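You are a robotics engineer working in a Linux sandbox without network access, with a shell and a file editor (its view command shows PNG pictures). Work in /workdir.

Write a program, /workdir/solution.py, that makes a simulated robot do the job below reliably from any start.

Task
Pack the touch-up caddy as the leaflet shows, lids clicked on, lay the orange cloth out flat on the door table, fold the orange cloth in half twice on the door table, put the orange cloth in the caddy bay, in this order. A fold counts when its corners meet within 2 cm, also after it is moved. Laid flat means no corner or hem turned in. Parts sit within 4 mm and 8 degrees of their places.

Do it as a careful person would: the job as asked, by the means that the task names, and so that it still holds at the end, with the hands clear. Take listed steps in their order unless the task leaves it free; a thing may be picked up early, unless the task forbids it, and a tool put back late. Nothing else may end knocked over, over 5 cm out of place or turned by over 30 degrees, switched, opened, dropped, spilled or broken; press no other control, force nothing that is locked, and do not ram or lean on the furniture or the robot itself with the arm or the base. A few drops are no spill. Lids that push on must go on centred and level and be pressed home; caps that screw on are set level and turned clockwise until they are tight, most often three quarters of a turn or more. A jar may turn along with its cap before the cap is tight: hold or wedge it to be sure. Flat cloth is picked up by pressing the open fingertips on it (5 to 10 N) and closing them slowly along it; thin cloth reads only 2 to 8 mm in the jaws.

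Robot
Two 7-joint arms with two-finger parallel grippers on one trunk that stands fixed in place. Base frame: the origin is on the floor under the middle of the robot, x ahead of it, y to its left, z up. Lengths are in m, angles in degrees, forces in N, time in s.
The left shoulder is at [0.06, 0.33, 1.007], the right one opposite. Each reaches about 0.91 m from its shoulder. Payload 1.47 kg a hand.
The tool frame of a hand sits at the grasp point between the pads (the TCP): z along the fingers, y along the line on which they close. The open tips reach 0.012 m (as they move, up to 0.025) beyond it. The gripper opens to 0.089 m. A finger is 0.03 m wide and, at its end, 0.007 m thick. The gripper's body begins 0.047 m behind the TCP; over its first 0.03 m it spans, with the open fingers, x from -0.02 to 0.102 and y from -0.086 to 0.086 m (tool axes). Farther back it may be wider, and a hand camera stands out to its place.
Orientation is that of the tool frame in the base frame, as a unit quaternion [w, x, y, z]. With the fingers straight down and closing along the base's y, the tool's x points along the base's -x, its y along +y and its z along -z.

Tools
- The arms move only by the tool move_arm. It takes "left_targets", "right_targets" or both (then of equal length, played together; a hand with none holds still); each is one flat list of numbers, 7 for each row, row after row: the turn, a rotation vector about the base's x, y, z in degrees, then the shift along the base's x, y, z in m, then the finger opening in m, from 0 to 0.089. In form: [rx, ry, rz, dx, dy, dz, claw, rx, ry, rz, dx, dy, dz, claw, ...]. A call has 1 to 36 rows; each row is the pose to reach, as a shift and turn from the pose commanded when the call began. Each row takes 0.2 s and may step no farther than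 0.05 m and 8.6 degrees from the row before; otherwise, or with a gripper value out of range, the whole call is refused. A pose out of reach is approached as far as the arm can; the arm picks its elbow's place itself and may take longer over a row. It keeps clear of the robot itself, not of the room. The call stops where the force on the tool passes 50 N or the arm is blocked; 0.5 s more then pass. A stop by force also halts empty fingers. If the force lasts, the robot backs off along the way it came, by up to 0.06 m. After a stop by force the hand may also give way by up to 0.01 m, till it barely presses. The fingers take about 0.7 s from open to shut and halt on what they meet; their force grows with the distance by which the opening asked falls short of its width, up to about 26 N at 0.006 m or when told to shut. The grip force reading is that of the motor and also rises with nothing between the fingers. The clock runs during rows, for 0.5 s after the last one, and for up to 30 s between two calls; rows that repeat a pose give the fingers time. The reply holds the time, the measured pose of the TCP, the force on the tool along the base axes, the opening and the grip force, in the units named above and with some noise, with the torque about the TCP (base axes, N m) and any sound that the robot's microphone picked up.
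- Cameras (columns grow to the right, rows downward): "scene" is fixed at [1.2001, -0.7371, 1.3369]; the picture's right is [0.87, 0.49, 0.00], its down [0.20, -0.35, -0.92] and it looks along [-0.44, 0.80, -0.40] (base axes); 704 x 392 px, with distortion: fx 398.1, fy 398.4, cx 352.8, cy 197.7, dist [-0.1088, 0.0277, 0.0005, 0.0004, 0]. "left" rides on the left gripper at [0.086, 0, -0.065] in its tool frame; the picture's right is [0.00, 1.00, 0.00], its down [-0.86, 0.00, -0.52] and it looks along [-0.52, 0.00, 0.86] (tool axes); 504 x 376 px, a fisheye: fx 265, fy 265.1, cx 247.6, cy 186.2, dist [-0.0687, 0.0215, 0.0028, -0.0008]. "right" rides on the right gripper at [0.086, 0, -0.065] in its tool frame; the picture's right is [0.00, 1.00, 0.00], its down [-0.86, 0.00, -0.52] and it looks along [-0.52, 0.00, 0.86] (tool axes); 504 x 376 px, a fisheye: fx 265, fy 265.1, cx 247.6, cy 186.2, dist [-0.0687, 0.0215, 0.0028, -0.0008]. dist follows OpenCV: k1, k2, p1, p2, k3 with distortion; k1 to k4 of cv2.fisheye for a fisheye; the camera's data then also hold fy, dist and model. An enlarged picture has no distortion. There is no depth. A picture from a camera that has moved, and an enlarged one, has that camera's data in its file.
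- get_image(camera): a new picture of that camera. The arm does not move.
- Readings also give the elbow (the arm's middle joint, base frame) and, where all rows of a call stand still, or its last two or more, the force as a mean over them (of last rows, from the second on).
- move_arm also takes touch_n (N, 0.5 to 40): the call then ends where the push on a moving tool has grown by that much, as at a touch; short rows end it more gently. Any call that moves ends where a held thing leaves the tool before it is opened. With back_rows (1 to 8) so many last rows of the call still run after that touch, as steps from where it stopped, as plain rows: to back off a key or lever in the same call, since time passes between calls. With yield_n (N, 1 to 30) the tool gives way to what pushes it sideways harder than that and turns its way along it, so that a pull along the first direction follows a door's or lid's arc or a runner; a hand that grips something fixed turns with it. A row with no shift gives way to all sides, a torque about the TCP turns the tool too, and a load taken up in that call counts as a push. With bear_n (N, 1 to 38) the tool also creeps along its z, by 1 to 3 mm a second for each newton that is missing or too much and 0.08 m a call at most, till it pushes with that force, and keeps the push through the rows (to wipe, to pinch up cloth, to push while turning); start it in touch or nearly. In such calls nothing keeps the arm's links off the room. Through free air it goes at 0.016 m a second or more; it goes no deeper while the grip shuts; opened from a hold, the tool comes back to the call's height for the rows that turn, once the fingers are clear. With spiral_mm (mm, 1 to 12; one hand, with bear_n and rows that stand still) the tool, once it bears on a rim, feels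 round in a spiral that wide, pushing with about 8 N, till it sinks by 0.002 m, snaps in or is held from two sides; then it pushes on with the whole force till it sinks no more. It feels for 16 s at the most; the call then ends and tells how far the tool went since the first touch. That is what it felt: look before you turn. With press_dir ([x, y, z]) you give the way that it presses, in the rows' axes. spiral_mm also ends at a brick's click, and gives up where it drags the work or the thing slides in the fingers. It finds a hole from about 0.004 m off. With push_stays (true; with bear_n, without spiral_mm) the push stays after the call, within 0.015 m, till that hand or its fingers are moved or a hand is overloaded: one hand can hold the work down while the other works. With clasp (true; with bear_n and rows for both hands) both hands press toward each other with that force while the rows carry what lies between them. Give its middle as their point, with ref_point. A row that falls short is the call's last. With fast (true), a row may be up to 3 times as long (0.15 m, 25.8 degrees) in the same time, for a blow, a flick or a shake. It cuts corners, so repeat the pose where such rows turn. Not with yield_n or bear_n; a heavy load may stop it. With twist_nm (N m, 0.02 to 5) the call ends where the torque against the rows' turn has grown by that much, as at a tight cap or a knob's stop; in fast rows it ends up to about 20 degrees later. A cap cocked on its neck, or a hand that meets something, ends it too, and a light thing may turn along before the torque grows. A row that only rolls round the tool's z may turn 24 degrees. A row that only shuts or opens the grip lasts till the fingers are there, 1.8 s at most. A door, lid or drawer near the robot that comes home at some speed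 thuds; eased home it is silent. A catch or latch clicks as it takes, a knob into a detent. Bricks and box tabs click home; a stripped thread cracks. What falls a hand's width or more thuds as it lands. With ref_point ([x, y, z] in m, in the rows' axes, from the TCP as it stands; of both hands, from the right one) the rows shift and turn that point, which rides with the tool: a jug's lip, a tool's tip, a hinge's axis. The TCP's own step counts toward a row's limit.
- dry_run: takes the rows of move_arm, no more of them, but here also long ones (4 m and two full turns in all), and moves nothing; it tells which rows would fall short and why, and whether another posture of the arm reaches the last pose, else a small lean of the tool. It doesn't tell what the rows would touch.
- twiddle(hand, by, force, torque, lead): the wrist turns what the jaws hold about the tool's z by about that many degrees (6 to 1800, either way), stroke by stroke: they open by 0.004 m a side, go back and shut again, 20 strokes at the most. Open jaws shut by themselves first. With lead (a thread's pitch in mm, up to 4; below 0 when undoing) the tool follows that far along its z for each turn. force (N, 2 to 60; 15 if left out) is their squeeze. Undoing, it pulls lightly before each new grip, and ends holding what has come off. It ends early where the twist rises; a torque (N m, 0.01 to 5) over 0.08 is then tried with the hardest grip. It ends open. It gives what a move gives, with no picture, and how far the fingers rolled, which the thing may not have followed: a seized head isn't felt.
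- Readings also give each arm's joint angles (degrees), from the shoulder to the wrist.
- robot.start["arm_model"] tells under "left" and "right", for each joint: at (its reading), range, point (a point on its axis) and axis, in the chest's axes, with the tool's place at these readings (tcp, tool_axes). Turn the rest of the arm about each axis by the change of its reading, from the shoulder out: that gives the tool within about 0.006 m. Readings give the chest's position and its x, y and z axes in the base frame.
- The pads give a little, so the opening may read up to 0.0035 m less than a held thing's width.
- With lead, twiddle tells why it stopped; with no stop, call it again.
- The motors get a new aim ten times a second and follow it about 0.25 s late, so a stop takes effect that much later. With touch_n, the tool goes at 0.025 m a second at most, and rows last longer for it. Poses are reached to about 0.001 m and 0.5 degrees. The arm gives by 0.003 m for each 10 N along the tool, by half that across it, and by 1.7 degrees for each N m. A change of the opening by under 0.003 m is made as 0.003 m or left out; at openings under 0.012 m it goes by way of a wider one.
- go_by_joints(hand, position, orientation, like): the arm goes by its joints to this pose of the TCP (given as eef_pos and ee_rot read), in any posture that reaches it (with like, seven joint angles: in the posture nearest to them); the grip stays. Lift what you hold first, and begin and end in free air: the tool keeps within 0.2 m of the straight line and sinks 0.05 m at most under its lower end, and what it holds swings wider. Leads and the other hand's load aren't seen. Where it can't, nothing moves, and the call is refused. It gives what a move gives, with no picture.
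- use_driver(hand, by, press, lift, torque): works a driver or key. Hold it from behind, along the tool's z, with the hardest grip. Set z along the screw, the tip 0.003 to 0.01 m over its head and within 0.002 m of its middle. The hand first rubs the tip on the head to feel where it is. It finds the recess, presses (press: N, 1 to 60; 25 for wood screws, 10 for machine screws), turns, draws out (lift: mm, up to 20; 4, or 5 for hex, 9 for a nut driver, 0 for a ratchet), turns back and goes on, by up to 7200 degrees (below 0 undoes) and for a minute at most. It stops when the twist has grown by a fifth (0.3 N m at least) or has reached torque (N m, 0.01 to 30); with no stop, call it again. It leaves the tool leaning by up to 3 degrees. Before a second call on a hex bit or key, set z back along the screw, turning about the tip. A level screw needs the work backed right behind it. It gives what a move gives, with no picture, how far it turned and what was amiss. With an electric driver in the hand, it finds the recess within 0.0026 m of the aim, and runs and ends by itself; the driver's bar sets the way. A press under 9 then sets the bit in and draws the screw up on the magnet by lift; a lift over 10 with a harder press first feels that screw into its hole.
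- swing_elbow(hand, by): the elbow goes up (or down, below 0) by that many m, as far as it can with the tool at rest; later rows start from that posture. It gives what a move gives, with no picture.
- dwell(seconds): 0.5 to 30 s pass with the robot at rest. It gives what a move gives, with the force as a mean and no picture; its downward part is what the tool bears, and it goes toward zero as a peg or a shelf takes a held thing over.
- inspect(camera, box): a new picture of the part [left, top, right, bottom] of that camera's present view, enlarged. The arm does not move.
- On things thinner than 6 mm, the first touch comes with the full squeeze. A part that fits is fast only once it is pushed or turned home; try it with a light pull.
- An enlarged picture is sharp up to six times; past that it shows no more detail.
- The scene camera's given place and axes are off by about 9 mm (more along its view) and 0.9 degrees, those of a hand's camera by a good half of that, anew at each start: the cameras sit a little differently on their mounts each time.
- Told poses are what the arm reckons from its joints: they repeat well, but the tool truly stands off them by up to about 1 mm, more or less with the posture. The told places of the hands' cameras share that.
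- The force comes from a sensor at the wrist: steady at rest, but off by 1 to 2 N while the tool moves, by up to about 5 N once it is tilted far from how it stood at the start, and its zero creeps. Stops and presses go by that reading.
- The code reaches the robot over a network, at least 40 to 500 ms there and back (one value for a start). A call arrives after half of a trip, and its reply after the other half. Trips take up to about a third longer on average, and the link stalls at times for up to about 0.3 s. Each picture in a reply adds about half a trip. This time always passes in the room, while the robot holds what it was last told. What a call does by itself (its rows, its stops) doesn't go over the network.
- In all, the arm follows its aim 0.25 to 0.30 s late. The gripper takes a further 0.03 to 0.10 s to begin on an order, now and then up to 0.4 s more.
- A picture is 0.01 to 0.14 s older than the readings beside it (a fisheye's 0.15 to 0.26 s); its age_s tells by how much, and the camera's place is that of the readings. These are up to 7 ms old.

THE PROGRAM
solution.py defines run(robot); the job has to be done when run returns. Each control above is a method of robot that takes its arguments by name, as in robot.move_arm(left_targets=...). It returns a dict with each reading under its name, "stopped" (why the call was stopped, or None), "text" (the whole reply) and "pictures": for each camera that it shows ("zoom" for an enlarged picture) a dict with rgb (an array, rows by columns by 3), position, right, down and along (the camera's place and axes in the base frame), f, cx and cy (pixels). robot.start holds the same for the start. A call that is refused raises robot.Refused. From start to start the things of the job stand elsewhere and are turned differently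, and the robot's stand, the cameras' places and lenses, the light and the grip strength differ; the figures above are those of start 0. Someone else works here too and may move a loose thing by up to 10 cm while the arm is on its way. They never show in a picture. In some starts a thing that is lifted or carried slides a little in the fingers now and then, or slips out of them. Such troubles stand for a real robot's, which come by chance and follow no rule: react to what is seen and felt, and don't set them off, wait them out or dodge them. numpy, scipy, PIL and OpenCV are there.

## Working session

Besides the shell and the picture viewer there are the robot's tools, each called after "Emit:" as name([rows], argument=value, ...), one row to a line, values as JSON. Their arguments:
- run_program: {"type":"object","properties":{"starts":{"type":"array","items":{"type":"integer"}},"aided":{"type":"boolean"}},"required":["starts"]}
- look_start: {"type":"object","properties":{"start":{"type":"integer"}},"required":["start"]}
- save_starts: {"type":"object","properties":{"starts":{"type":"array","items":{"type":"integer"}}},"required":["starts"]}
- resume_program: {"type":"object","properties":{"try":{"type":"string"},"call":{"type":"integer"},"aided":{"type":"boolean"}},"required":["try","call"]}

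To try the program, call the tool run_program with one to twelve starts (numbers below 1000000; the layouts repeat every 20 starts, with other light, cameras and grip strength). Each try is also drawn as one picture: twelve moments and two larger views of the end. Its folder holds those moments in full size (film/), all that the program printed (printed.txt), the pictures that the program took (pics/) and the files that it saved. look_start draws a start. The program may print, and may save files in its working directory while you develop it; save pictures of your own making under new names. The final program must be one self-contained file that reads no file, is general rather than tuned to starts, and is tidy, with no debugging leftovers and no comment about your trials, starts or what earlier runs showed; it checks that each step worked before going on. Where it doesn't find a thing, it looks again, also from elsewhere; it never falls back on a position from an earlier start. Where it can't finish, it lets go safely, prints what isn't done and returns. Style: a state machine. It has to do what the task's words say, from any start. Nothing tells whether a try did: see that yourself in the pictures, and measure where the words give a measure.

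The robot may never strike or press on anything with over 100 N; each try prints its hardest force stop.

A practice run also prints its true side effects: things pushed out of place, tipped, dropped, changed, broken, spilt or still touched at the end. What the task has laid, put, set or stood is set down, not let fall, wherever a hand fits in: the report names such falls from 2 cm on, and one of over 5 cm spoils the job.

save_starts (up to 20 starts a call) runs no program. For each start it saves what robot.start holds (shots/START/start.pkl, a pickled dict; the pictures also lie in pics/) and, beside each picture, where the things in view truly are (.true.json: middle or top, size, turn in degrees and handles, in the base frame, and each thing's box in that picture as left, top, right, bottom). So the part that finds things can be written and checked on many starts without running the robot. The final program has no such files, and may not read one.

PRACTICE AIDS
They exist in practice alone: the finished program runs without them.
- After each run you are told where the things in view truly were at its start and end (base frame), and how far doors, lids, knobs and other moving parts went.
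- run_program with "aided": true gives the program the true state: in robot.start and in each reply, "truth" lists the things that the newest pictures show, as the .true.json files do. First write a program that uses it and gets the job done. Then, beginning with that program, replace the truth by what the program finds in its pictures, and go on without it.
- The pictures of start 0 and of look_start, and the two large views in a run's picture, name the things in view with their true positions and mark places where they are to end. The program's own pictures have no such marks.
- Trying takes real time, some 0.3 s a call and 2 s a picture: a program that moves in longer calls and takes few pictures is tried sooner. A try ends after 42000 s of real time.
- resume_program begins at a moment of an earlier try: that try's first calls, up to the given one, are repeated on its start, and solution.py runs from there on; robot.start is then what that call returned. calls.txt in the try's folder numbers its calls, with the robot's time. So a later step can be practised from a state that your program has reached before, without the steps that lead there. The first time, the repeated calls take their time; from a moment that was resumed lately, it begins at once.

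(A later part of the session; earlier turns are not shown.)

```bash
cd /workdir && cat src/a_motion.py src/b_vis.py
```

```text
"""Packs the touch-up caddy, lays the orange cloth out, folds it twice and puts it into the caddy's bay.

The job is a state machine: every state is a method that does one step, checks it and returns the next state.
The left hand's camera does all the looking. The leaflet's stand is slid aside for the work with both hands and put back.
Lengths are in metres, angles in degrees.
"""
from collections import Counter
from dataclasses import dataclass
from itertools import islice, permutations, product

import cv2
import numpy as np
from scipy.ndimage import gaussian_filter1d, maximum_filter1d
from scipy.optimize import least_squares
from scipy.spatial.transform import Rotation as Rot

TABLE, TABLE_NEAR, TABLE_FAR = 0.88, 0.37, 1.03
UP = np.array([0.0, 0.0, 1.0])
WIDE = 0.089
HALF_FINGER, FINGERTIP = 0.014, 0.007   # half a finger's width; the thickness of its end
WRIST_MIDDLE = 35
CAMERA_PLACE = np.array([0.086, 0.0, -0.065])
CAMERA_AXES = np.array([[0.0, 1.0, 0.0], [-0.857, 0.0, -0.515], [-0.515, 0.0, 0.857]]).T


class Trouble(Exception):
    """The job cannot go on."""


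# ---------------------------------------------------------------- geometry

def at(xy, z):
    xy = np.asarray(xy, float)[..., :2]
    return np.concatenate([xy, np.broadcast_to(z, xy.shape[:-1])[..., None]], -1)


def along(angle):
    return np.stack([np.cos(np.radians(angle)), np.sin(np.radians(angle))], -1)


def turned(xy, angle):
    return np.asarray(xy, float) @ np.array([along(angle), along(angle + 90)])


def length(v):
    return np.linalg.norm(v, axis=-1)


def unit(v):
    return np.asarray(v, float) / np.maximum(length(v), 1e-9)[..., None]


def cross(a, b):
    return a[..., 0] * b[..., 1] - a[..., 1] * b[..., 0]


def heading(v):
    return float(np.degrees(np.arctan2(v[1], v[0])))


def wrap(angle, period=360.0):
    return (angle + period / 2) % period - period / 2


def placed(pose, xy):
    """Points of a thing's own frame in the base frame; its pose is (x, y, yaw)."""
    return pose[:2] + turned(np.asarray(xy)[..., :2], pose[2])


def own(pose, xy):
    """Points of the base frame in a thing's own frame."""
    return turned(np.asarray(xy)[..., :2] - pose[:2], -pose[2])


# ---------------------------------------------------------------- arms

def tool(yaw, tilt=0.0):
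    """Orientation with the camera's side toward `yaw` and the fingers tilted that way from straight down."""
    return Rot.from_euler('ZY', [yaw, -tilt], degrees=True).as_matrix() @ np.diag([1.0, -1.0, -1.0])


def angles(R):
    """Yaw and tilt of the left hand; the yaw runs through the range that its wrist has at the caddy."""
    yaw = wrap(heading(R[:, 1]) + 90 - WRIST_MIDDLE) + WRIST_MIDDLE
    return np.array([yaw, heading((-R[2, 2], R[:2, 2] @ along(yaw)))])


def tip_length(opening):
    return 0.025 - 2.2 * (opening - 0.012) ** 2


def tip_pose(xy, z, yaw, tilt, opening):
    """Pose that has the fingertips over a spot with their lowest edge at z."""
    R = tool(yaw, tilt)
    return at(xy, z + HALF_FINGER * abs(R[2, 0])) - tip_length(opening) * R[:, 2], R


def clearance(p, R, opening, cloud):
    """Least distance from the hand to the points; below zero where it would hit them."""
    x, y, z = ((cloud - p) @ R).T
    behind = tip_length(opening) - z
    fingers = np.max([abs(x) - 0.015, abs(y) - opening / 2 - 0.0075 - 0.5 * np.clip(behind, 0, 0.055), -behind], 0)
    body = np.max([abs(x - 0.04) - 0.065, abs(y) - 0.086, z + 0.047], 0)
    wrist = np.max([abs(x) - 0.05, abs(y) - 0.086, z + 0.075], 0)
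    joint = np.max([abs(x + 0.035) - 0.085, abs(y) - 0.065, z + 0.21], 0)
    return np.min([fingers, body, wrist, joint])


def rows_between(first, last, step, turn_step):
    """Evenly spaced rows that lead from one row to another; a row holds (position, orientation, opening) for each arm."""
    legs = [(np.subtract(q, p), Rot.from_matrix(S @ R.T).as_rotvec(degrees=True), wide - claw) for (p, R, claw), (q, S, wide) in zip(first, last)]
    count = int(np.ceil(max(max(length(shift) / step, length(turn) / turn_step, 1) for shift, turn, _ in legs)))
    return [[(p + s * shift, Rot.from_rotvec(s * turn, degrees=True).as_matrix() @ R, claw + s * widening)
             for (p, R, claw), (shift, turn, widening) in zip(first, legs)] for s in np.arange(1, count + 1) / count]


def leaning(lean):
    """The turn that makes upright fingers point by so many degrees along x and y."""
    return Rot.from_rotvec([lean[1], -lean[0], 0], degrees=True).as_matrix()


def carrying(xy, height, yaw, lean=(0.0, 0.0)):
    """Pose with the shut fingertips that high over the table."""
    R = leaning(lean) @ tool(yaw)
    return at(xy, TABLE + height) - tip_length(0) * R[:, 2], R


def one_finger(xy, height, R, claw, side):
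    """Pose that has the inner edge of one fingertip, the one on that side, that high over a spot of the table."""
    return at(xy, TABLE + height) - tip_length(claw) * R[:, 2] - np.sign(R[:2, 1] @ side) * claw / 2 * R[:, 1], R, claw


class Arm:
    """One arm's latest readings, and its reach."""

    def __init__(self, side):
        self.side = side
        self.shoulder = np.array([0.06, 0.33 if side == 'left' else -0.33, 1.007])
        self.claw = WIDE
        self.p = self.R = self.width = self.force = self.joints = None

    def read(self, reply):
        w, x, y, z = reply[self.side + '_ee_rot']
        self.p, self.R = np.array(reply[self.side + '_eef_pos']), Rot.from_quat([x, y, z, w]).as_matrix()
        self.width, self.force = reply[self.side + '_width'], np.array(reply[self.side + '_contact_force'])
        self.joints = reply[self.side + '_joint angles']

    def reaches(self, p, R, stretch=0.63):
        to_wrist = p - 0.247 * R[:, 2] - self.shoulder
        ahead = to_wrist @ R[:, 2]
        return np.hypot(ahead, np.sqrt(to_wrist @ to_wrist - ahead ** 2) - 0.076) < stretch

    def least_tilt(self, xy, z, yaw):
        """The least tilt with which the fingertips reach a spot; 90 if there is none."""
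        return next((tilt for tilt in np.arange(0, 60, 2.0) if self.reaches(*tip_pose(xy, z, yaw, tilt, 0.03))), 90.0)

    def within_reach(self, p, R, claw):
        """The pose itself, or with the least outward lean about the fingertips that lets the arm reach it."""
        tips = p + tip_length(claw) * R[:, 2]
        for lean in range(70):
            leant = leaning(lean * unit(tips[:2] - self.shoulder[:2])) @ R
            if self.reaches(tips - tip_length(claw) * leant[:, 2], leant, 0.642):
                return tips - tip_length(claw) * leant[:, 2], leant, claw
        return p, R, claw


class Rig:
    """Moves the arms through poses of the base frame."""

    def __init__(self, robot):
        self.robot = robot
        self.arms = self.left, self.right = Arm('left'), Arm('right')
        self.reply = None
        self.read(robot.start)

    def read(self, reply):
        self.reply = reply
        for arm in self.arms:
            arm.read(reply)
        return reply['stopped']

    def move(self, plans, step=0.045, still=0, **options):
        """Each arm of `plans` passes its equally many goals (position, orientation[, opening]), where None keeps a value. Returns why it stopped, if so."""
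        aim = [(arm.p, arm.R, arm.claw) for arm in plans]
        track = [aim]
        for goals in zip(*plans.values()):
            last, aim = aim, [[old if new is None else new for old, new in zip(pose, (*goal, None))] for pose, goal in zip(aim, goals)]
            for row in rows_between(last, aim, step, 8):
                track += rows_between(track[-1], [arm.within_reach(*pose) for arm, pose in zip(plans, row)], 0.048, 8.4)
        track = track[1:] + track[-1:] * still
        for first in range(0, len(track), 36):
            part, rows = dict(zip(plans, zip(*track[first:first + 36]))), {}
            for arm, poses in part.items():
                arm.claw = poses[-1][2]
                rows[arm.side + '_targets'] = [float(v) for p, R, claw in poses for v in (
                    *Rot.from_matrix(R @ arm.R.T).as_rotvec(degrees=True), *(p - arm.p), np.clip(claw, 0, WIDE))]
            stopped = self.read(self.robot.move_arm(**rows, **options))
            dbg_move(self, part, options)  #dbg
            if stopped:
                return stopped
            if 'bear_n' not in options and any(length(arm.p - poses[-1][0]) > 0.012 for arm, poses in part.items()):
                return 'fell short'
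        return None

    def go(self, arm, *goals, **options):
        return self.move({arm: goals}, **options)

    def swing(self, arm, p, R, like):
        x, y, z, w = Rot.from_matrix(R).as_quat()
        return self.read(self.robot.go_by_joints(hand=arm.side, position=[float(v) for v in p], orientation=[w, x, y, z], like=like))

    def raise_elbow(self, arm):
        """With the hand in free air, brings an elbow that has wandered to one side back on top."""
        base, shoulder, roll, elbow, _, wrist, hand = arm.joints
        if abs(roll) > 22:
            dbg('  elbow', arm.side, arm.joints)  #dbg
            self.swing(arm, arm.p, arm.R, [base + roll, shoulder, 0, elbow, 0, wrist, hand])
            dbg('  ->', arm.joints)  #dbg


# ---------------------------------------------------------------- pictures

class View:
    """An enlarged (undistorted) picture of a hand camera, corrected for how the camera sits on its mount."""

    def __init__(self, picture, mount):
        axes = Rot.from_matrix(np.stack([picture['right'], picture['down'], picture['along']], 1)).as_matrix()
        self.picture = picture
        self.position = picture['position'] + axes @ mount[:3]
        self.axes = axes @ Rot.from_rotvec(mount[3:]).as_matrix()
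        self.middle = np.array([picture['cx'], picture['cy']])

    def pixels(self, points):
        d = (points - self.position) @ self.axes
        return self.middle + self.picture['f'] * d[..., :2] / np.maximum(d[..., 2:], 1e-3)

    def points(self, pixels, z):
        rays = at((pixels - self.middle) / self.picture['f'], 1.0) @ self.axes.T
        return (self.position + rays * ((z - self.position[2]) / rays[..., 2])[..., None])[..., :2]

    def colours(self, points):
        """Colours at a two-dimensional array of points; black outside the picture."""
        return cv2.remap(self.picture['rgb'].astype(np.float32), self.pixels(points).astype(np.float32), None, cv2.INTER_LINEAR)


class Map:
    """A view redrawn on a level plane: rows run along -x, columns along -y."""

    def __init__(self, view, centre, half, z=TABLE, cell=0.001):
        self.cell, self.origin = cell, np.asarray(centre[:2]) + half
        rows, columns = np.indices(np.round(2 * np.broadcast_to(half, 2) / cell).astype(int))
        self.grid = self.xy(np.dstack([columns, rows]))
        self.rgb = view.colours(at(self.grid, z))
        self.seen = cv2.erode((self.rgb.max(2) > 0).astype(np.uint8), np.ones((7, 7), np.uint8)) > 0

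    def xy(self, cells):
        return self.origin - np.asarray(cells, float)[..., ::-1] * self.cell

    def cells(self, xy):
        return ((self.origin - np.asarray(xy)[..., :2]) / self.cell)[..., ::-1]


def tints(rgb):
    """Log ratios red/green and green/blue, and log brightness."""
    red, green, blue = np.moveaxis(np.log(rgb + 4), -1, 0)
    return np.stack([red - green, green - blue, green], -1)


class Eye:
    """The left hand's camera."""

    def __init__(self, rig):
        self.rig, self.arm, self.mount = rig, rig.left, np.zeros(6)

    def pose(self, position, yaw=0.0, tilt=31.0):
        R = tool(yaw, tilt)
        return np.asarray(position) - R @ CAMERA_PLACE, R

    def look(self, centre, half, z=TABLE):
        """Enlarges the part of the picture that shows this patch."""
        patch = at(np.asarray(centre[:2]) + np.array([(a, b) for a in (-1, 0, 1) for b in (-1, 0, 1)]) * half, z)
        d = ((patch - self.arm.p) @ self.arm.R - CAMERA_PLACE) @ CAMERA_AXES
        lens = self.rig.robot.start['pictures']['left']
        size = np.array(lens['rgb'].shape[1::-1])
        angle = np.arccos(unit(d)[:, 2:])
        pixels = [lens['cx'], lens['cy']] + lens['f'] * unit(d[:, :2]) * angle * (1 + lens['dist'][0] * angle ** 2)
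        low, high = np.clip(pixels.min(0) - 6, 0, size - 40), np.clip(pixels.max(0) + 6, 40, size)
        reply = self.rig.robot.inspect(camera='left', box=[int(v) for v in (*low, *high)])
        self.truth = reply.get('truth')  #dbg
        return View(reply['pictures']['zoom'], self.mount)


# ---------------------------------------------------------------- the caddy

RACK_TOP, BAY_FLOOR = 0.904, 0.885
PITCH = 0.07
SLOT_X, STRIP_X, MARKER_Y = 0.045, 0.0295, 0.035
BAY_MIDDLE, BAY_HALF = np.array([-0.1245, 0.0]), np.array([0.0995, 0.11])


def circle(centre, radius, count):
    normals = along(np.arange(count) * 360 / count + 5)
    return np.hstack([centre + radius * normals, normals])


def rectangle(centre, half):
    rows = []
    for axis in (0, 1):
        normal, side = np.eye(2)[axis], np.eye(2)[1 - axis] * half
        for sign in (-1, 1):
            rows += [[*(centre + sign * normal * half + s * side), *(sign * normal)] for s in np.linspace(-0.7, 0.7, 2 + int(half[1 - axis] / 0.004))]
    return np.array(rows)


COLUMNS = -PITCH, 0.0, PITCH
RACK_RIMS = np.vstack([circle([0, y], 0.01825, 32) for y in COLUMNS] + [circle([0, MARKER_Y], 0.0076, 16)]
                      + [rectangle([SLOT_X, y], [0.008, 0.025]) for y in COLUMNS]
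                      + [rectangle([STRIP_X, y], [0.0045, 0.025]) for y in COLUMNS])


def spot_rack(view, centre, half):
    """Rough pose of the rack, by its pattern of dark holes, or None."""
    plan = Map(view, centre, half, RACK_TOP, 0.002)
    light = cv2.GaussianBlur(tints(plan.rgb)[..., 2], (0, 0), 1)
    offsets = -0.002 * np.moveaxis(np.indices((141, 141)) - 70, 0, -1)
    best = 0.6, None
    for yaw in range(-45, 46, 3):
        x, y = np.moveaxis(turned(offsets, -yaw), -1, 0)
        dark = (np.hypot(x, wrap(y, PITCH)) < 0.018) | (np.hypot(x, y - MARKER_Y) < 0.008)
        area = (abs(x) < 0.023) & (abs(y) < 0.104)
        pattern = np.where(area, dark[area].mean() - dark, 0).astype(np.float32)
        weights = area.astype(np.float32) / area.sum()
        spread = cv2.filter2D(light ** 2, -1, weights) - cv2.filter2D(light, -1, weights) ** 2
        match = cv2.filter2D(light, -1, pattern / area.sum()) / np.sqrt(np.maximum(spread, 0.01)) / pattern[area].std()
        if match.max() > best[0]:
            best = match.max(), np.array([*plan.grid.reshape(-1, 2)[match.argmax()], yaw])
    return best[1]


def find_edges(view, rims, pose, z, reach):
    """Pixels of the strongest edges across the rims (rows of point and normal), and which of them were found."""
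    steps = np.arange(-reach, reach, 0.0001)
    points = at(placed(pose, rims[:, None, :2] + steps[:, None] * rims[:, None, 2:]), z)
    colours = view.colours(points)
    strength = length(gaussian_filter1d(colours, 3, axis=1, order=1))
    best = strength.argmax(1)
    found = (best > 0) & (best < len(steps) - 1) & (strength.max(1) > 0.6) & (colours.max(2).min(1) > 0)
    return view.pixels(points[np.arange(len(best)), best]), found


def fit_rims(pictures, mount, rims, pose, z, reaches, free_mount=False):
    """Fits the pose of rims at height z, and on request the camera's mount, to the pictures. Also gives the share of the rims that agree."""
    spread = np.repeat([0.004, 0.008], 3)

    def views(guess):
        return [View(picture, guess[3:] * spread if free_mount else mount) for picture in pictures]

    def misses(guess):
        gaps = [((turned(view.points(pixels, z) - guess[:2], -guess[2]) - rims[:, :2]) * rims[:, 2:]).sum(1)[found]
                for view, (pixels, found) in zip(views(guess), edges)]
        return np.concatenate([*gaps, 0.0003 * guess[3:], [1e-5 * (guess[2] - pose[2])]]) / 0.0003

    fitted = np.r_[pose, mount / spread] if free_mount else np.array(pose, float)
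    for reach in reaches:
        edges = [find_edges(view, rims, fitted[:3], z, reach) for view in views(fitted)]
        fitted = least_squares(misses, fitted, loss='cauchy', f_scale=reach / 0.001, x_scale='jac', max_nfev=40).x
    agreeing = (abs(misses(fitted)) < 2.5).sum() / len(rims) / len(pictures)
    return fitted[:3], fitted[3:] * spread if free_mount else mount, agreeing
```

```bash
cd /workdir && cat src/c_parts.py
```

```text
# ---------------------------------------------------------------- the parts

# The least and the greatest tints of each shade, against those of the bare wood.
SHADES = {'white': ((-0.22, -0.3, 0.15), (-0.14, -0.21, 0.9)), 'sage': ((-0.46, 0.0, -0.3), (-0.33, 0.08, 0.25)),
          'walnut': ((0.15, -0.03, -0.9), (0.28, 0.18, -0.35)), 'black': ((-0.22, -0.32, -1.8), (-0.11, -0.19, -0.35)),
          'blue': ((-0.8, -0.9, -1.0), (-0.2, -0.42, 0.2))}
PAINTS = 'white', 'sage', 'walnut'


@dataclass(frozen=True)
class Kind:
    name: str
    length: float
    width: float
    height: float
    grip: float      # height of the fingertips over the part's foot
    mouth: float     # z of the foot as it enters its seat
    entered: float   # z of the foot when it is surely in
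    home: float      # z of the foot when it is home

    @property
    def round(self):
        return self.length == self.width

    def rims(self):
        return circle(0, self.width / 2, 36) if self.round else rectangle(np.zeros(2), [self.width / 2, self.length / 2])

    def depth(self, xy):
        """How far points of the part's own frame lie inside its outline."""
        if self.round:
            return self.width / 2 - np.linalg.norm(xy, axis=-1)
        return (np.array([self.width, self.length]) / 2 - abs(xy)).min(-1)


STICK = Kind('stick', 0.048, 0.014, 0.014, 0.0045, RACK_TOP, 0.902, 0.898)
JAR = Kind('jar', 0.035, 0.035, 0.043, 0.0215, RACK_TOP, 0.896, BAY_FLOOR)
LID = Kind('lid', 0.037, 0.037, 0.012, 0.002, 0.928, 0.925, 0.920)
MARKER = Kind('marker', 0.015, 0.015, 0.072, 0.053, RACK_TOP, 0.896, BAY_FLOOR)
JAR_NECK = circle(0, 0.0163, 36)


@dataclass(eq=False)
class Part:
    kind: Kind
    colour: str
    pose: np.ndarray
    foot: float

    @property
    def top(self):
        return self.foot + self.kind.height

    def cloud(self):
        rim = self.kind.rims()[:, :2]
        if not self.kind.round:
            rim = np.vstack([rim, np.array([(a, b) for a in (-0.5, 0.5) for b in (-0.5, 0.5)]) * [self.kind.width, self.kind.length]])
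        return np.vstack([at(placed(self.pose, rim), z) for z in np.linspace(self.top, self.foot, 2 + int(self.kind.height / 0.006))])


def ground(rack, xy, play=None):
    """Height of what a loose part stands on. With a play, the rack's holes, that much wider, and its slots count as well."""
    x, y = np.moveaxis(own(rack, xy), -1, 0)
    holes = play is not None and (np.hypot(x, wrap(y, PITCH)) < 0.0185 + play) | (np.hypot(x, y - MARKER_Y) < 0.008 + play)
    slots = play is not None and (abs(x - SLOT_X) < 0.009) & (abs(wrap(y, PITCH)) < 0.026)
    return np.select([(abs(y) > 0.116) | (abs(x + 0.085) > 0.145), (x < -0.025) | holes, slots], [TABLE, BAY_FLOOR, STICK.home], RACK_TOP)[()]


def wood_tint(view, rack):
    spots = np.array([[(x, y) for x in np.linspace(-0.22, 0.05, 40)] for y in np.linspace(-0.14, 0.14, 40)])
    colours = view.colours(at(placed(rack, spots), BAY_FLOOR)).reshape(-1, 3)
    return np.median(tints(colours[colours[:, 0] > 30]), 0)


def likeness(rgb, wood, colour):
    """From 0 to 1: how well pixels match a shade."""
    tint = tints(rgb) - wood
    miss = (((tint - np.clip(tint, *SHADES[colour])) / (0.07, 0.1, 0.25)) ** 2).sum(-1)
    if colour == 'walnut':   # is redder than wood in the shade
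        miss += (np.minimum(tint[..., 0] - 0.6 * tint[..., 1] - 0.11, 0) / 0.05) ** 2
    return 1 / (1 + miss ** 2).astype(np.float32)


def spot_part(view, wood, kind, colour, centre, half, z, known=()):
    """Pose of the best match for the top of such a part, at height z within the patch and not on a known part, or None."""
    plan = Map(view, centre, np.add(half, 0.032), z, 0.002)
    like = likeness(plan.rgb, wood, colour)
    if kind is JAR:
        white = likeness(plan.rgb, wood, 'white')
        like = (like >= np.max([likeness(plan.rgb, wood, paint) for paint in PAINTS], 0)).astype(np.float32)
    free = (abs(plan.grid - centre[:2]) < half).all(-1)
    pixels = view.pixels(at(plan.grid, z))
    for part in known:
        free &= part.kind.depth(own(part.pose, view.points(pixels, part.top))) < -0.003
    offsets = -plan.cell * np.moveaxis(np.indices((33, 33)) - 16, 0, -1)

    def mean(image, area):
        return cv2.filter2D(image, -1, area.astype(np.float32) / area.sum())

    best = 0.52, None
    for yaw in [0] if kind.round else range(-90, 90, 6):
        depth = kind.depth(turned(offsets, -yaw))
        around = abs(depth + 0.004) < 0.002
        if kind is JAR:
            score = np.minimum(mean(like, depth > 0.01), mean(white, abs(depth - 0.0027) < 0.001)) - 0.7 * mean(white, around)
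        else:
            score = mean(like, depth > 0.001) - mean(like, around)
        score = np.where(free, score, 0)
        if score.max() > best[0]:
            best = score.max(), np.array([*plan.grid.reshape(-1, 2)[score.argmax()], yaw])
    spot_part.score = best[0]  #dbg
    return best[1]


def measure_part(view, mount, part):
    """Exact pose of a part from a view straight above it."""
    return fit_rims([view.picture], mount, JAR_NECK if part.kind is JAR else part.kind.rims(), part.pose, part.top, (0.003, 0.0015))[0]


def read_strips(view, wood, rack):
    """The paint that the colour strip of each column asks for."""
    spots = np.array([[(STRIP_X, y + d) for d in np.linspace(-0.015, 0.015, 9)] for y in COLUMNS])
    colours = view.colours(at(placed(rack, spots), RACK_TOP))
    return max(permutations(PAINTS), key=lambda paints: sum(likeness(c, wood, paint).mean() for c, paint in zip(colours, paints)))


# ---------------------------------------------------------------- how to take a part

@dataclass
class Transfer:
    part: Part
    turn: float       # of the tool against the part
    tilt: float
    shift: float      # of the fingers along the tool's x
    span: float       # of the part between the fingers
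    take_yaw: float = 0.0   # of the tool
    leave_yaw: float = 0.0
    room: float = -1.0
    merit: float = -np.inf

    @property
    def opening(self):
        return self.span + (0.014 if self.part.kind.round else 0.007)

    def hand(self, xy, foot, yaw):
        R = tool(yaw, self.tilt)
        tips = at(xy[:2] + self.shift * along(yaw), foot + self.part.kind.grip + HALF_FINGER * R[2, 0])
        return tips - tip_length(self.span) * R[:, 2], R


def caddy_cloud(rack):
    walls = [BAY_MIDDLE + (BAY_HALF + grown) * np.array(side) for grown in (0, 0.006)
             for s in np.linspace(-1, 1, 60) for side in ((s, -1), (s, 1), (-1, s), (1, s))]
    walls += [(x, y) for x in np.arange(-0.025, 0.061, 0.003) for y in (-0.116, 0.116)]
    walls += [(0.06, y) for y in np.arange(-0.116, 0.116, 0.003)]
    return np.vstack([at(placed(rack, walls), z) for z in (RACK_TOP, RACK_TOP - 0.008)])


def near(cloud, xy, radius):
    return np.vstack([cloud[np.linalg.norm(cloud[:, :2] - xy[:2], axis=1) < radius], np.zeros(3)])


class Relief:
    """The heights of the table and of what stands on it, each widened by a margin."""

    CELL, HALF = 0.002, 0.5

    def __init__(self, rack, cloud):
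        self.corner = rack[:2] - self.HALF
        count = int(2 * self.HALF / self.CELL)
        grid = self.corner + self.CELL * np.moveaxis(np.indices((count, count)), 0, -1)
        heights = np.where(grid[..., 0] > TABLE_NEAR - 0.01, ground(rack, grid), 0.0)
        np.maximum.at(heights, self.cells(cloud), cloud[:, 2])
        self.heights = cv2.dilate(heights, cv2.getStructuringElement(cv2.MORPH_ELLIPSE, (7, 7)))

    def cells(self, points):
        return tuple(np.moveaxis(np.clip((points[..., :2] - self.corner) / self.CELL + 0.5, 0, 2 * self.HALF / self.CELL - 1).astype(int), -1, 0))

    def lift(self, points):
        """How far a body has to rise for its points to be above everything."""
        return (self.heights[self.cells(points)] - points[..., 2]).max(-1)


def hand_points(opening, with_joint=True):
    """Points of the fingers, the gripper's body, the wrist and its joint in the tool's frame."""
    fingers = [(x, side * (opening / 2 + thick * (0.0075 + 0.5 * behind)), tip_length(opening) - behind)
               for x, side, thick, behind in product((-0.014, 0, 0.014), (-1, 1), (0, 1), np.linspace(0, 0.055, 6))]
    across = np.linspace(-0.086, 0.086, 10)
    body = [*product(np.linspace(-0.025, 0.105, 8), across, [-0.047]), *product([-0.05], across, np.linspace(-0.075, -0.25, 10))]
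    return np.array(fingers + body + list(product([-0.12], 0.7 * across, (-0.22, -0.25, -0.28))) * with_joint)


def plan_carry(relief, points, start, end, gate, margin):
    """Poses that take a body with these points of the tool's frame from one pose to another, low and around the tall things.

    The way may bend near its start, and at the gate. The hand does its turning where it is the least tilted."""
    first, change = angles(start[1]), angles(end[1]) - angles(start[1])
    asides = [[]] + [[start[0][:2] + far * along(angle)] for far, angle in product((0.03, 0.06), range(0, 360, 30))]
    routes = []
    for aside, gates in product(asides, ([], [gate])):
        corners = np.array([start[0][:2], *aside, *gates, end[0][:2]])
        run = np.r_[0, np.cumsum(length(np.diff(corners, axis=0)) + 1e-6)]
        shares = np.linspace(0, 1, 2 + int(max(run[-1] / 0.015, abs(change * (1, 2)).max() / 7.5)))
        places = at(np.stack([np.interp(shares * run[-1], run, axis) for axis in corners.T], 1), 0.0)
        turns = np.array([tool(*first + change * (share, share ** 2 if change[1] > 0 else share * (2 - share))) for share in shares])
        body = places[:, None] + points @ turns.transpose(0, 2, 1)
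        places[:, 2] = maximum_filter1d(relief.lift(body), 3) + margin
        cost = ((places[:, 2] + body[..., 2].min(1) - TABLE + 0.02) ** 2).mean() * (run[-1] + 0.015) * (0.85 if gates else 1)
        routes.append((cost, list(zip(places, turns))))
    return min(routes, key=lambda route: route[0])[1]


def plan_set_down(arm, relief, rack, load, opening, tilt):
    """The pose that has a held part, given by points of the tool's frame, on open ground in the bay or else beside the caddy; or None."""
    grid = np.array(list(product(np.arange(-0.205, -0.04, 0.01), np.arange(-0.085, 0.22, 0.01))))
    spots, floors = placed(rack, grid), ground(rack, placed(rack, grid))
    best = -np.inf, None
    for yaw in range(-45, 61 if tilt > 40 else 121, 15):
        R = tool(yaw, tilt)
        part = load @ R.T
        foot = at(part.mean(0), part[:, 2].min())
        places = at(spots, floors) - foot
        room = sum(np.cumprod([relief.lift(at(spots[:, None] + part[::3, :2] - foot[:2] + margin * unit(part[::3, :2] - foot[:2]), floors[:, None])) < 0.001
                               for margin in (0, 0.008, 0.016, 0.024, 0.032)], 0))
        fits = (room > 1) & (relief.lift(places[:, None] + hand_points(opening) @ R.T) < -0.0005)
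        merits = room - 12 * length(places - arm.p) - 2.0 * (floors < BAY_FLOOR) - abs(yaw - angles(arm.R)[0]) / 150
        for i in np.flatnonzero(fits & (merits > best[0])):
            if merits[i] > best[0] and arm.reaches(places[i], R, 0.615):
                best = merits[i], (places[i], R)
    return best[1]


def plan_transfer(arm, part, goal, cloud):
    """The grasp that has room around the fingers and lets the arm reach both the part and its goal (x, y, yaw)."""
    kind, cloud = part.kind, near(cloud, part.pose, 0.16)
    best = Transfer(part, 0, 0, 0, 0)

    def yaws(way, pose, foot):
        options = np.arange(-75.0, 106, 15) if kind.round else [wrap(pose[2] + way.turn, 180) + k for k in (0, 180)]
        return [yaw for yaw in options if -75 <= yaw <= 115 and arm.reaches(*way.hand(pose, foot, yaw))]

    for turn, span in [(0, kind.length)] if kind.round else [(0, kind.length), (90, kind.width)]:
        for tilt, shift in product(range(0, 40, 3), [0.0] if kind.round else np.arange(-0.012, 0.0181, 0.003)):
            way = Transfer(part, turn, tilt, shift, span)
            cost = 0.06 * abs(shift - (0 if kind.round else 0.0003 * tilt)) + 3e-5 * tilt
            enough = 0.006 if kind.round else 0.002
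            leave_yaws = yaws(way, goal, kind.mouth) if enough - cost > best.merit else []
            for yaw in yaws(way, part.pose, part.foot) if leave_yaws else []:
                room = clearance(*way.hand(part.pose, part.foot, yaw), way.opening, cloud)
                merit = min(room, enough) - cost - 5e-6 * abs(yaw - 10)
                if merit > best.merit:
                    best = Transfer(part, turn, tilt, shift, span, yaw, min(leave_yaws, key=lambda y: abs(y - 10)), room, merit)
    return best


def plan_nudge(arm, part, goal, cloud):
    """How to slide a hemmed-in part under the shut fingertips to where it can be taken: (hand pose, shift), or None."""
    cloud = near(cloud, part.pose, 0.19)
    presses = []
    for yaw, offset in product(range(-45, 91, 15), product((-0.005, 0, 0.005), repeat=2)):
        lean = arm.least_tilt(part.pose[:2] + 0.02 * along(yaw), part.top, yaw)
        if lean < 36:
            spot = part.pose[:2] + offset + min(0.0015 * lean, HALF_FINGER - 0.002) * along(yaw)
            pose = tip_pose(spot, part.top, yaw, lean, 0)
            presses.append((min(clearance(*pose, 0, cloud), 0.002) - 0.1 * np.linalg.norm(offset) - 3e-5 * lean, pose))
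    pose = max(presses, key=lambda press: press[0])[1] if presses else None
    low = cloud[cloud[:, 2] > part.foot + 0.001]
    for distance in (0.015, 0.03) if presses else ():
        choices = []
        for shift in distance * along(np.arange(0, 360, 30)):
            depths = [part.kind.depth(own(part.pose, low[:, :2] - s * shift)).max(initial=-1) for s in (0, 0.5, 1)]
            if max(depths[1:]) < min(depths[0], -0.004) + 0.001 and arm.reaches(pose[0] + at(shift, 0), pose[1]):
                way = plan_transfer(arm, Part(part.kind, part.colour, part.pose + at(shift, 0), part.foot), goal, cloud)
                choices.append((way.merit - 0.1 * depths[2], way.room, shift))
        if choices and max(choices, key=lambda choice: choice[0])[1] > 0.002:
            return pose, at(max(choices, key=lambda choice: choice[0])[2], 0)
    return None
```

```bash
cd /workdir && cat src/c_strays.py; cat tmp/f7.py; cat tmp/f8.py
```

```text
# ---------------------------------------------------------------- parts in any pose

# Outlines as rows of (radius, height, shade from there on), round the axis that points to the part's top or along a stick.
PROFILES = {STICK: [(0, 0, 0), (0.008, 0, 0), (0.008, 0.048, 0), (0, 0.048, 0)],
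            JAR: [(0, 0, 0), (0.0175, 0, 0), (0.0175, 0.036, 0), (0.0155, 0.036, 'white'), (0.0155, 0.043, 'white'), (0.0125, 0.043, 0), (0, 0.043, 0)],
            LID: [(0, 0, 0), (0.0185, 0, 0), (0.0185, 0.012, 0), (0, 0.012, 0)],
            MARKER: [(0, 0, 'blue'), (0.007, 0, 'blue'), (0.007, 0.048, 0), (0.0075, 0.048, 0), (0.0075, 0.072, 0), (0, 0.072, 0)]}
SURE = {STICK: 200, JAR: 350, LID: 150, MARKER: 150}   # least score of a part that is really there
SETTLES = {STICK: 24, JAR: 16, LID: 24, MARKER: 2}     # greatest slant from which a part settles as it should when it is let go


def shades_of(kind, colour):
    return {row[2] or colour for row in PROFILES[kind]}


def surface(kind, count):
    """Evenly strewn points of a part's surface about its middle, their normals, their shades (0: its own colour) and the area of each."""
    corners = np.array([row[:2] for row in PROFILES[kind]]) - (0, PROFILES[kind][-1][1] / 2)
    fine = np.linspace(0, len(corners) - 1, 600, endpoint=False)
    radius, height = (np.interp(fine, range(len(corners)), axis) for axis in corners.T)
    steps = np.diff(corners, axis=0)[fine.astype(int)]
    area = np.cumsum(2 * np.pi * radius * length(steps) * fine[1])
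    picks = np.searchsorted(area, (np.arange(count) + 0.5) / count * area[-1])
    outward, slope = along(137.5 * np.arange(count)), unit(steps[picks])
    shades = np.array([PROFILES[kind][int(i)][2] for i in fine[picks]], object)
    return at(radius[picks, None] * outward, height[picks]), at(slope[:, 1:] * outward, -slope[:, 0]), shades, area[-1] / count


def frames(axes):
    """Matrices whose rows are two directions across each axis, and the axis."""
    across = unit(np.cross(axes, (0.3, 0.5, -0.8)))
    return np.stack([across, np.cross(axes, across), axes], -2)


@dataclass(eq=False)
class Stray:
    """A part that may lie or lean in any way."""

    kind: Kind
    colour: str
    middle: np.ndarray
    axis: np.ndarray
    score: float

    def cloud(self):
        return self.middle + surface(self.kind, 400)[0] @ frames(self.axis)

    @property
    def slant(self):
        """By how many degrees it differs from standing as it should."""
        rise = np.degrees(np.arcsin(self.axis[2]))
        return 90 - rise if self.kind.round else abs(rise)

    def as_part(self):
        """The part itself if it stands as it should, else the box in which it lies."""
        kind, cloud = self.kind, self.cloud()
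        if self.slant > 30:
            kind = Kind(kind.name, np.ptp(cloud[:, :2] @ along(heading(self.axis))), kind.width, np.ptp(cloud[:, 2]), 0.0045, RACK_TOP, RACK_TOP, RACK_TOP)
        return Part(kind, self.colour, at(self.middle, 0 if kind.round else wrap(heading(self.axis) - 90, 180)), self.middle[2] - kind.height / 2)


class Sighting:
    """Several views of a patch, with how much each pixel speaks for each shade."""

    def __init__(self, views, wood, rack, known):
        self.views, self.rack, self.maps = views, rack, []
        self.chance = np.random.default_rng(0)
        for view in views:
            rgb = view.picture['rgb'].astype(np.float32)
            right, down = np.moveaxis((np.dstack(np.indices(rgb.shape[:2])[::-1]) - view.middle) / view.picture['f'], -1, 0)
            fingers = (down > 0.22) & (abs(right) > 0.2)
            self.maps.append({shade: np.pad(cv2.GaussianBlur(likeness(rgb, wood, shade) - 0.5, (0, 0), 1.5) * ~fingers, 1)[1:, 1:] for shade in SHADES})
        for y in COLUMNS:
            self.strike(at(placed(rack, rectangle([STRIP_X, y], [0.006, 0.027])), RACK_TOP), SHADES)
        for part in known:
            self.strike(part.cloud(), shades_of(part.kind, part.colour))

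    def strike(self, cloud, shades):
        """Makes the pixels of a known thing speak neither for its shades nor against others, which it may hide."""
        for view, maps in zip(self.views, self.maps):
            hull = cv2.convexHull(view.pixels(cloud).round().astype(np.int32))
            for shade, image in maps.items():
                area = cv2.fillPoly(np.zeros(image.shape, np.uint8), [hull], 1) > 0
                image[area] = -0.1 if shade in shades else np.maximum(image[area], -0.1)

    @staticmethod
    def values(image, pixels):
        return image[np.clip(pixels[..., 1] + 0.5, -1, image.shape[0] - 1).astype(int), np.clip(pixels[..., 0] + 0.5, -1, image.shape[1] - 1).astype(int)]

    def scores(self, kind, colour, poses, count):
        """For poses (middle, axis), the area in square millimetres by which the pictures speak for such a part. Upright faces mirror the wood and count for little."""
        points, normals, shades, area = surface(kind, count)
        turns = frames(unit(poses[:, 3:]))
        points, normals = poses[:, None, :3] + points @ turns, normals @ turns
        weights = np.clip((1.0 if kind is LID else 0.3) + 2 * normals[..., 2], 0.1, 1)
        total = -1.0 * (ground(self.rack, points, 0.005) - points[..., 2] > 0.002).sum(1)
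        for view, maps in zip(self.views, self.maps):
            rays, pixels = view.position - points, view.pixels(points)
            hidden = (points[..., 2] < RACK_TOP) & (ground(self.rack, points + rays * (RACK_TOP - points[..., 2:]) / rays[..., 2:], 0.0) == RACK_TOP)
            facing = weights * ~hidden * np.maximum((normals * unit(rays)).sum(-1), 0) * ((view.position[2] - RACK_TOP) / rays[..., 2]) ** 2
            for shade in set(shades):
                total += (facing[:, shades == shade] * self.values(maps[shade or colour], pixels[:, shades == shade])).sum(1) * 2 / len(self.views)
        return total * area * 1e6

    def settled(self, kind, poses):
        """The poses made upright, or level for a stick, and put on the ground."""
        axes = np.tile(UP, (len(poses), 1)) if kind.round else unit(poses[:, 3:] * (1, 1, 0))
        return np.hstack([at(poses, ground(self.rack, poses) + kind.height / 2), axes])

    def refine(self, kind, colour, pose, shake, settled=False):
        """The best pose near this one, by ever smaller random steps."""
        for step in shake * 0.72 ** np.arange(int(np.log(shake / 0.0003) / 0.33)):
            poses = pose + self.chance.normal(size=(70, 6)) * step * np.repeat([1, 2 / max(kind.length, kind.height)], 3)
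            poses = self.settled(kind, poses) if settled else np.hstack([poses[:, :3], unit(poses[:, 3:])])
            scores = self.scores(kind, colour, poses, 200)
            pose = poses[scores.argsort()[-5:]].mean(0)
        return Stray(kind, colour, pose[:3], unit(pose[3:]), self.scores(kind, colour, pose[None], 1000)[0])

    def candidates(self, kind, colour, centre, half):
        """Spots that show the part's shades in all the views."""
        grid = np.array(list(product(*(np.arange(c - half, c + half, 0.005) for c in centre[:2]), np.arange(TABLE + 0.01, 0.96, 0.01))))
        votes = 0
        for view, maps in zip(self.views, self.maps):
            image = np.max([maps[shade] for shade in shades_of(kind, colour)], 0)
            votes = votes + self.values(cv2.GaussianBlur(image, (0, 0), kind.width / 4 * view.picture['f'] / (view.position[2] - TABLE)), view.pixels(grid))
        while votes.max() > -0.1 * len(self.views):
            best = grid[votes.argmax()]
            votes[length(grid[:, :2] - best[:2]) < 0.022] = -np.inf
            yield best

    def strewn(self, kind, spots, count):
        """Random poses about each of the spots."""
        axes = unit(self.chance.normal(size=(count * len(spots), 3)) * (1, 1, 0.6))
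        middles = np.repeat(spots, count, 0) + self.chance.normal(size=axes.shape) * 0.003
        return np.hstack([middles + axes * self.chance.normal(size=(len(axes), 1)) * PROFILES[kind][-1][1] / 8, axes])

    def find(self, kind, colour, centre, half, homes=()):
        """Such a part in the patch, or None. Of poses that fit about equally well, those in its seats come first, then one that stands as it should."""
        spots = [spot - kind.width / 3 * UP for spot in islice(self.candidates(kind, colour, centre, half), 8)]
        if not spots:
            return None
        fits = []
        for _ in range(3):
            poses = self.strewn(kind, spots, 400)
            fits += [self.refine(kind, colour, poses[i], 0.005) for i in self.scores(kind, colour, poses, 80).argsort()[-2:]]
            best = max(fits, key=lambda stray: stray.score)
            fits.append(self.refine(kind, colour, np.r_[best.middle, -best.axis], 0.002))
            spots = [best.middle]
        best = max(fits, key=lambda stray: stray.score)
        best.axis = -best.axis if kind in (LID, STICK) and best.axis[2] < 0 else best.axis
        likely = [Stray(kind, colour, home[:3], home[3:], self.scores(kind, colour, home[None], 1000)[0]) for home in homes]
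        likely.append(self.refine(kind, colour, np.r_[best.middle, best.axis], 0.004, True))
        dbg('    find', kind.name, colour, *[(round(s.score), s.middle, round(s.slant)) for s in (best, *likely[::-1])])  #dbg
        best = next((stray for stray in likely if stray.score > 0.91 * best.score), best)
        return best if best.score > SURE[kind] else None


@dataclass
class Hold:
    """A grasp of a stray part, and the tilt of the hand with which it is to be set down."""

    p: np.ndarray
    R: np.ndarray
    span: float
    opening: float
    axis: np.ndarray   # of the part, once the jaws have lined it up
    last_tilt: float


def jaw_ways(stray, yaw):
    """How level jaws close on a part: its lined-up axis, the span, the opening, the points that they may touch and the change of tilt that rights it; or None."""
    kind, long, closing = stray.kind, PROFILES[stray.kind][-1][1], at(along(yaw + 90), 0)
    skew, high = stray.axis @ closing, 0.004 * (kind is STICK and stray.slant < 45) * UP   # a stick has flat sides
    if abs(skew) < 0.52:
        axis = unit(stray.axis - skew * closing)
        pitch = heading((axis[:2] @ along(yaw), axis[2]))
        line = high + np.outer(np.arange(0.001 - long / 2, long / 2 - 0.007 * (kind is JAR), 0.002), axis)
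        return axis, kind.width, kind.width + 0.012 + long * abs(skew), line, wrap(70 - pitch) + 20 if kind.round else wrap(-pitch, 180)
    if abs(skew) > 0.985:
        return np.sign(skew) * closing, long, long + 0.012, high + np.outer(np.arange(-0.005, 0.006, 0.002), at(along(yaw), 0)), 0.0 if stray.slant < 10 else None
    return None


def holds_of(stray, chance):
    """(cost, hold) for all grasps of a stray part. Those that right it cost least, then those that turn it half the way, then those that only move it."""
    offsets = np.array(list(product(np.arange(-0.04, 0.041, 0.004), np.arange(-0.031, 0.025, 0.002))))
    body, settles = stray.cloud() - stray.middle, SETTLES[stray.kind]
    for yaw in wrap(heading(stray.axis) + np.arange(0, 360, 15) - WRIST_MIDDLE) + WRIST_MIDDLE:
        way = jaw_ways(stray, yaw) if abs(yaw - WRIST_MIDDLE) < 160 else None
        for tilt in range(-24, 61 if yaw < 60 else 43, 6) if way else ():
            axis, span, opening, line, turn = way
            last, cost = tilt, 200.0
            if turn is not None:
                aim, slack = (turn, settles) if abs(turn) < 135 else (turn - 90 * np.sign(turn), 8)
                wanted = np.clip(tilt + aim - np.clip(aim, -slack / 2, slack / 2), -24, 72)
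                if abs(tilt + aim - wanted) <= slack:
                    last, cost = wanted, 0.4 * abs(tilt + turn - wanted)
            cost += 700 * (opening - span) + 0.5 * max(last - 45, 0) + 0.1 * max(-tilt - 6, 0) + 0.05 * abs(tilt) + 0.02 * abs(yaw - WRIST_MIDDLE) + chance.normal()
            R, tips = tool(yaw, tilt), at(offsets[:, :1] * along(yaw), offsets[:, 1])
            x, _, z = np.moveaxis((line - tips[:, None]) @ R, -1, 0)
            touching = (abs(x) < HALF_FINGER - 0.002) & (z < -0.001) & (z > -0.028)
            places, hand = tips - tip_length(span) * R[:, 2], hand_points(span, False) @ R.T
            spare = np.min([places @ up + (hand @ up).min() - (body @ up).min() for up in (UP, R @ tool(0, last)[2])], 0)
            for i in np.flatnonzero((touching.sum(1) > (1 if stray.kind is LID else 3)) & (z.min(1) > -0.055) & (spare > 0.002)):
                worth = 1.2 * min(touching[i].sum(), 9) + 400 * min(spare[i], 0.006) - 150 * length(line[touching[i]].mean(0)) - 100 * length(tips[i])
                yield cost - worth, Hold(stray.middle + places[i], R, span, opening, axis, last)


def plan_hold(arm, stray, rack, cloud, chance):
    """The best grasp of a stray part for which the hand has room, or None."""
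    inside = (cloud - stray.middle) @ frames(stray.axis).T
    cloud = near(cloud[(length(inside[:, :2]) > stray.kind.width / 2 + 0.002) | (abs(inside[:, 2]) > PROFILES[stray.kind][-1][1] / 2 + 0.002)], stray.middle, 0.35)
    for _, hold in sorted(holds_of(stray, chance), key=lambda choice: choice[0]):
        if arm.reaches(hold.p, hold.R) and clearance(hold.p, hold.R, hold.opening, cloud) > 0.0015:
            hand = hold.p + hand_points(hold.span) @ hold.R.T
            if (hand[:, 2] > ground(rack, hand) + 0.001).all():
                return hold
    return None
import sys,time; sys.path.insert(0,'/workdir/tmp')
from sol import *
import sol
from multiprocessing import Pool
sol.dbg=lambda *a:None
def one(case):
    name,kind,xy,z,axis,yc,others=case; rack=np.array([.655,yc+.18,0.]); arm=Arm('left')
    b=Stray(kind,'x',at(placed(rack,xy),z),unit(np.array(axis,float)),0)
    cloud=np.vstack([caddy_cloud(rack)]+[Part(k,'x',at(placed(rack,p),0),f).cloud() for k,p,f in others]); t0=time.time(); out=name
    h=plan_hold(arm,b,rack,cloud,np.random.default_rng(0))
    if not h: n=plan_nudge(arm,b.as_part(),b.as_part().pose,cloud); return out+' NO HOLD %.1fs nudge %s'%(time.time()-t0, n and n[1])
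    arm.p,arm.R=h.p,h.R; b.axis=h.axis; load=(b.cloud()-h.p)@h.R; rel=Relief(rack,cloud); t1=time.time()
    e=plan_set_down(arm,rel,rack,load,h.span+.012,h.last_tilt)
    out+=' | hold %s->%d open %d tip %s %.1fs'%(angles(h.R).round(),h.last_tilt,h.opening*1e3,((h.p+tip_length(h.span)*h.R[:,2]-b.middle)*1e3).round(),t1-t0)
    if not e: return out+' NO SPOT'
    r=plan_carry(rel,np.vstack([load,hand_points(h.span)]),(h.p,h.R),e,(h.p+e[0])[:2]/2,.012); ax=e[1]@h.R.T@h.axis
    return out+' | spot %s yaw %d rise %d maxh %d reach %d'%((own(rack,e[0]+e[1]@load.mean(0))*1e3).round(),angles(e[1])[0],np.degrees(np.arcsin(np.clip(ax[2],-1,1))),1e3*max((p+load@R.T)[:,2].min()-.885 for p,R in r),sum(not arm.reaches(p,R,.642) for p,R in r))
M=(MARKER,(-.155,-.034),.885); J=[(JAR,(0,y),.885) for y in COLUMNS]; LD=[(LID,(-.125,y),.885) for y in COLUMNS]; JB=[(JAR,(-.185,y),.885) for y in COLUMNS]
C=[('far stick',STICK,(.031,.19),.887,(1,-.07,0),.5,[M]+LD+JB),('farther',STICK,(.06,.21),.887,(0,1,0),.5,[M]+LD+JB),('farthest',STICK,(.07,.21),.887,(1,1,0),.5,[M]+LD+JB),
('flipped lid',LID,(-.075,.04),.891,(0,0,-1),.45,[M]+J),('rim lid',LID,(-.075,.04),.9035,(1,1,0),.45,[M]+J),('lid on jar',LID,(0,.07),.928,(0,0,1),.5,[M]+J),
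('jar at rack',JAR,(-.043,0),.9025,(0,1,0),.45,[M]+LD+JB[:2]),('jar at near wall',JAR,(-.206,.07),.9025,(0,-1,0),.45,[M]+LD+JB[:2]),('jar corner',JAR,(-.043,.088),.9025,(0,1,0),.5,[M]+LD+JB[:2]),('jar neck at rack',JAR,(-.047,0),.9025,(1,0,0),.5,[M]+LD+JB[:2]),('jar foot at rack',JAR,(-.047,0),.9025,(-1,0,0),.4,[M]+LD+JB[:2]),
('jar on rack',JAR,(0.005,0.035),.9215,(0,1,0),.5,[M]+LD+JB[:2]),('jar beyond',JAR,(0.1,0.035),.8975,(0,1,0),.5,[M]+LD+JB[:2]),('jar upside down',JAR,(-.07,0.035),.9065,(0,0,-1),.5,[M]+LD+JB[:2]),('jar wrong hole',JAR,(0,0.07),.9065,(0,0,1),.5,[M]+LD+JB[:2]),
('marker at rack',MARKER,(-.033,0),.8925,(0,1,0),.45,J),('marker corner',MARKER,(-.033,.073),.8925,(0,1,0),.45,J),('marker side wall',MARKER,(-.12,-.102),.8925,(1,0,0),.4,J),('marker free',MARKER,(-.12,0),.8925,(-1,-.7,0),.4,J),('marker free2',MARKER,(-.12,0),.8925,(0,-1,0),.5,J),('stick on end',STICK,(-.07,0),.909,(0,0,1),.5,[M]+LD+JB)]
if __name__=='__main__': print('\n'.join(Pool(2).map(one,C)))
from f7 import *
for case in C[:1]+C[3:4]:
    name,kind,xy,z,axis,yc,others=case; rack=np.array([.655,yc+.18,0.]); arm=Arm('left')
    b=Stray(kind,'x',at(placed(rack,xy),z),unit(np.array(axis,float)),0); cloud=np.vstack([caddy_cloud(rack)]+[Part(k,'x',at(placed(rack,p),0),f).cloud() for k,p,f in others])
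    H=sorted(holds_of(b,np.random.default_rng(0)),key=lambda c:c[0]); n=0
    for c,h in H[::7]:
        if arm.reaches(h.p,h.R) and n<6:
            hand=h.p+hand_points(h.span)@h.R.T; n+=1; k=(hand[:,2]-ground(rack,hand)).argmin()
            print(round(c),angles(h.R).round(),h.last_tilt,round(clearance(h.p,h.R,h.opening,cloud),4),round(clearance(h.p,h.R,h.opening,near(cloud,b.middle,.35)),4),(hand[:,2]-ground(rack,hand))[k].round(4),hand_points(h.span)[k])
```

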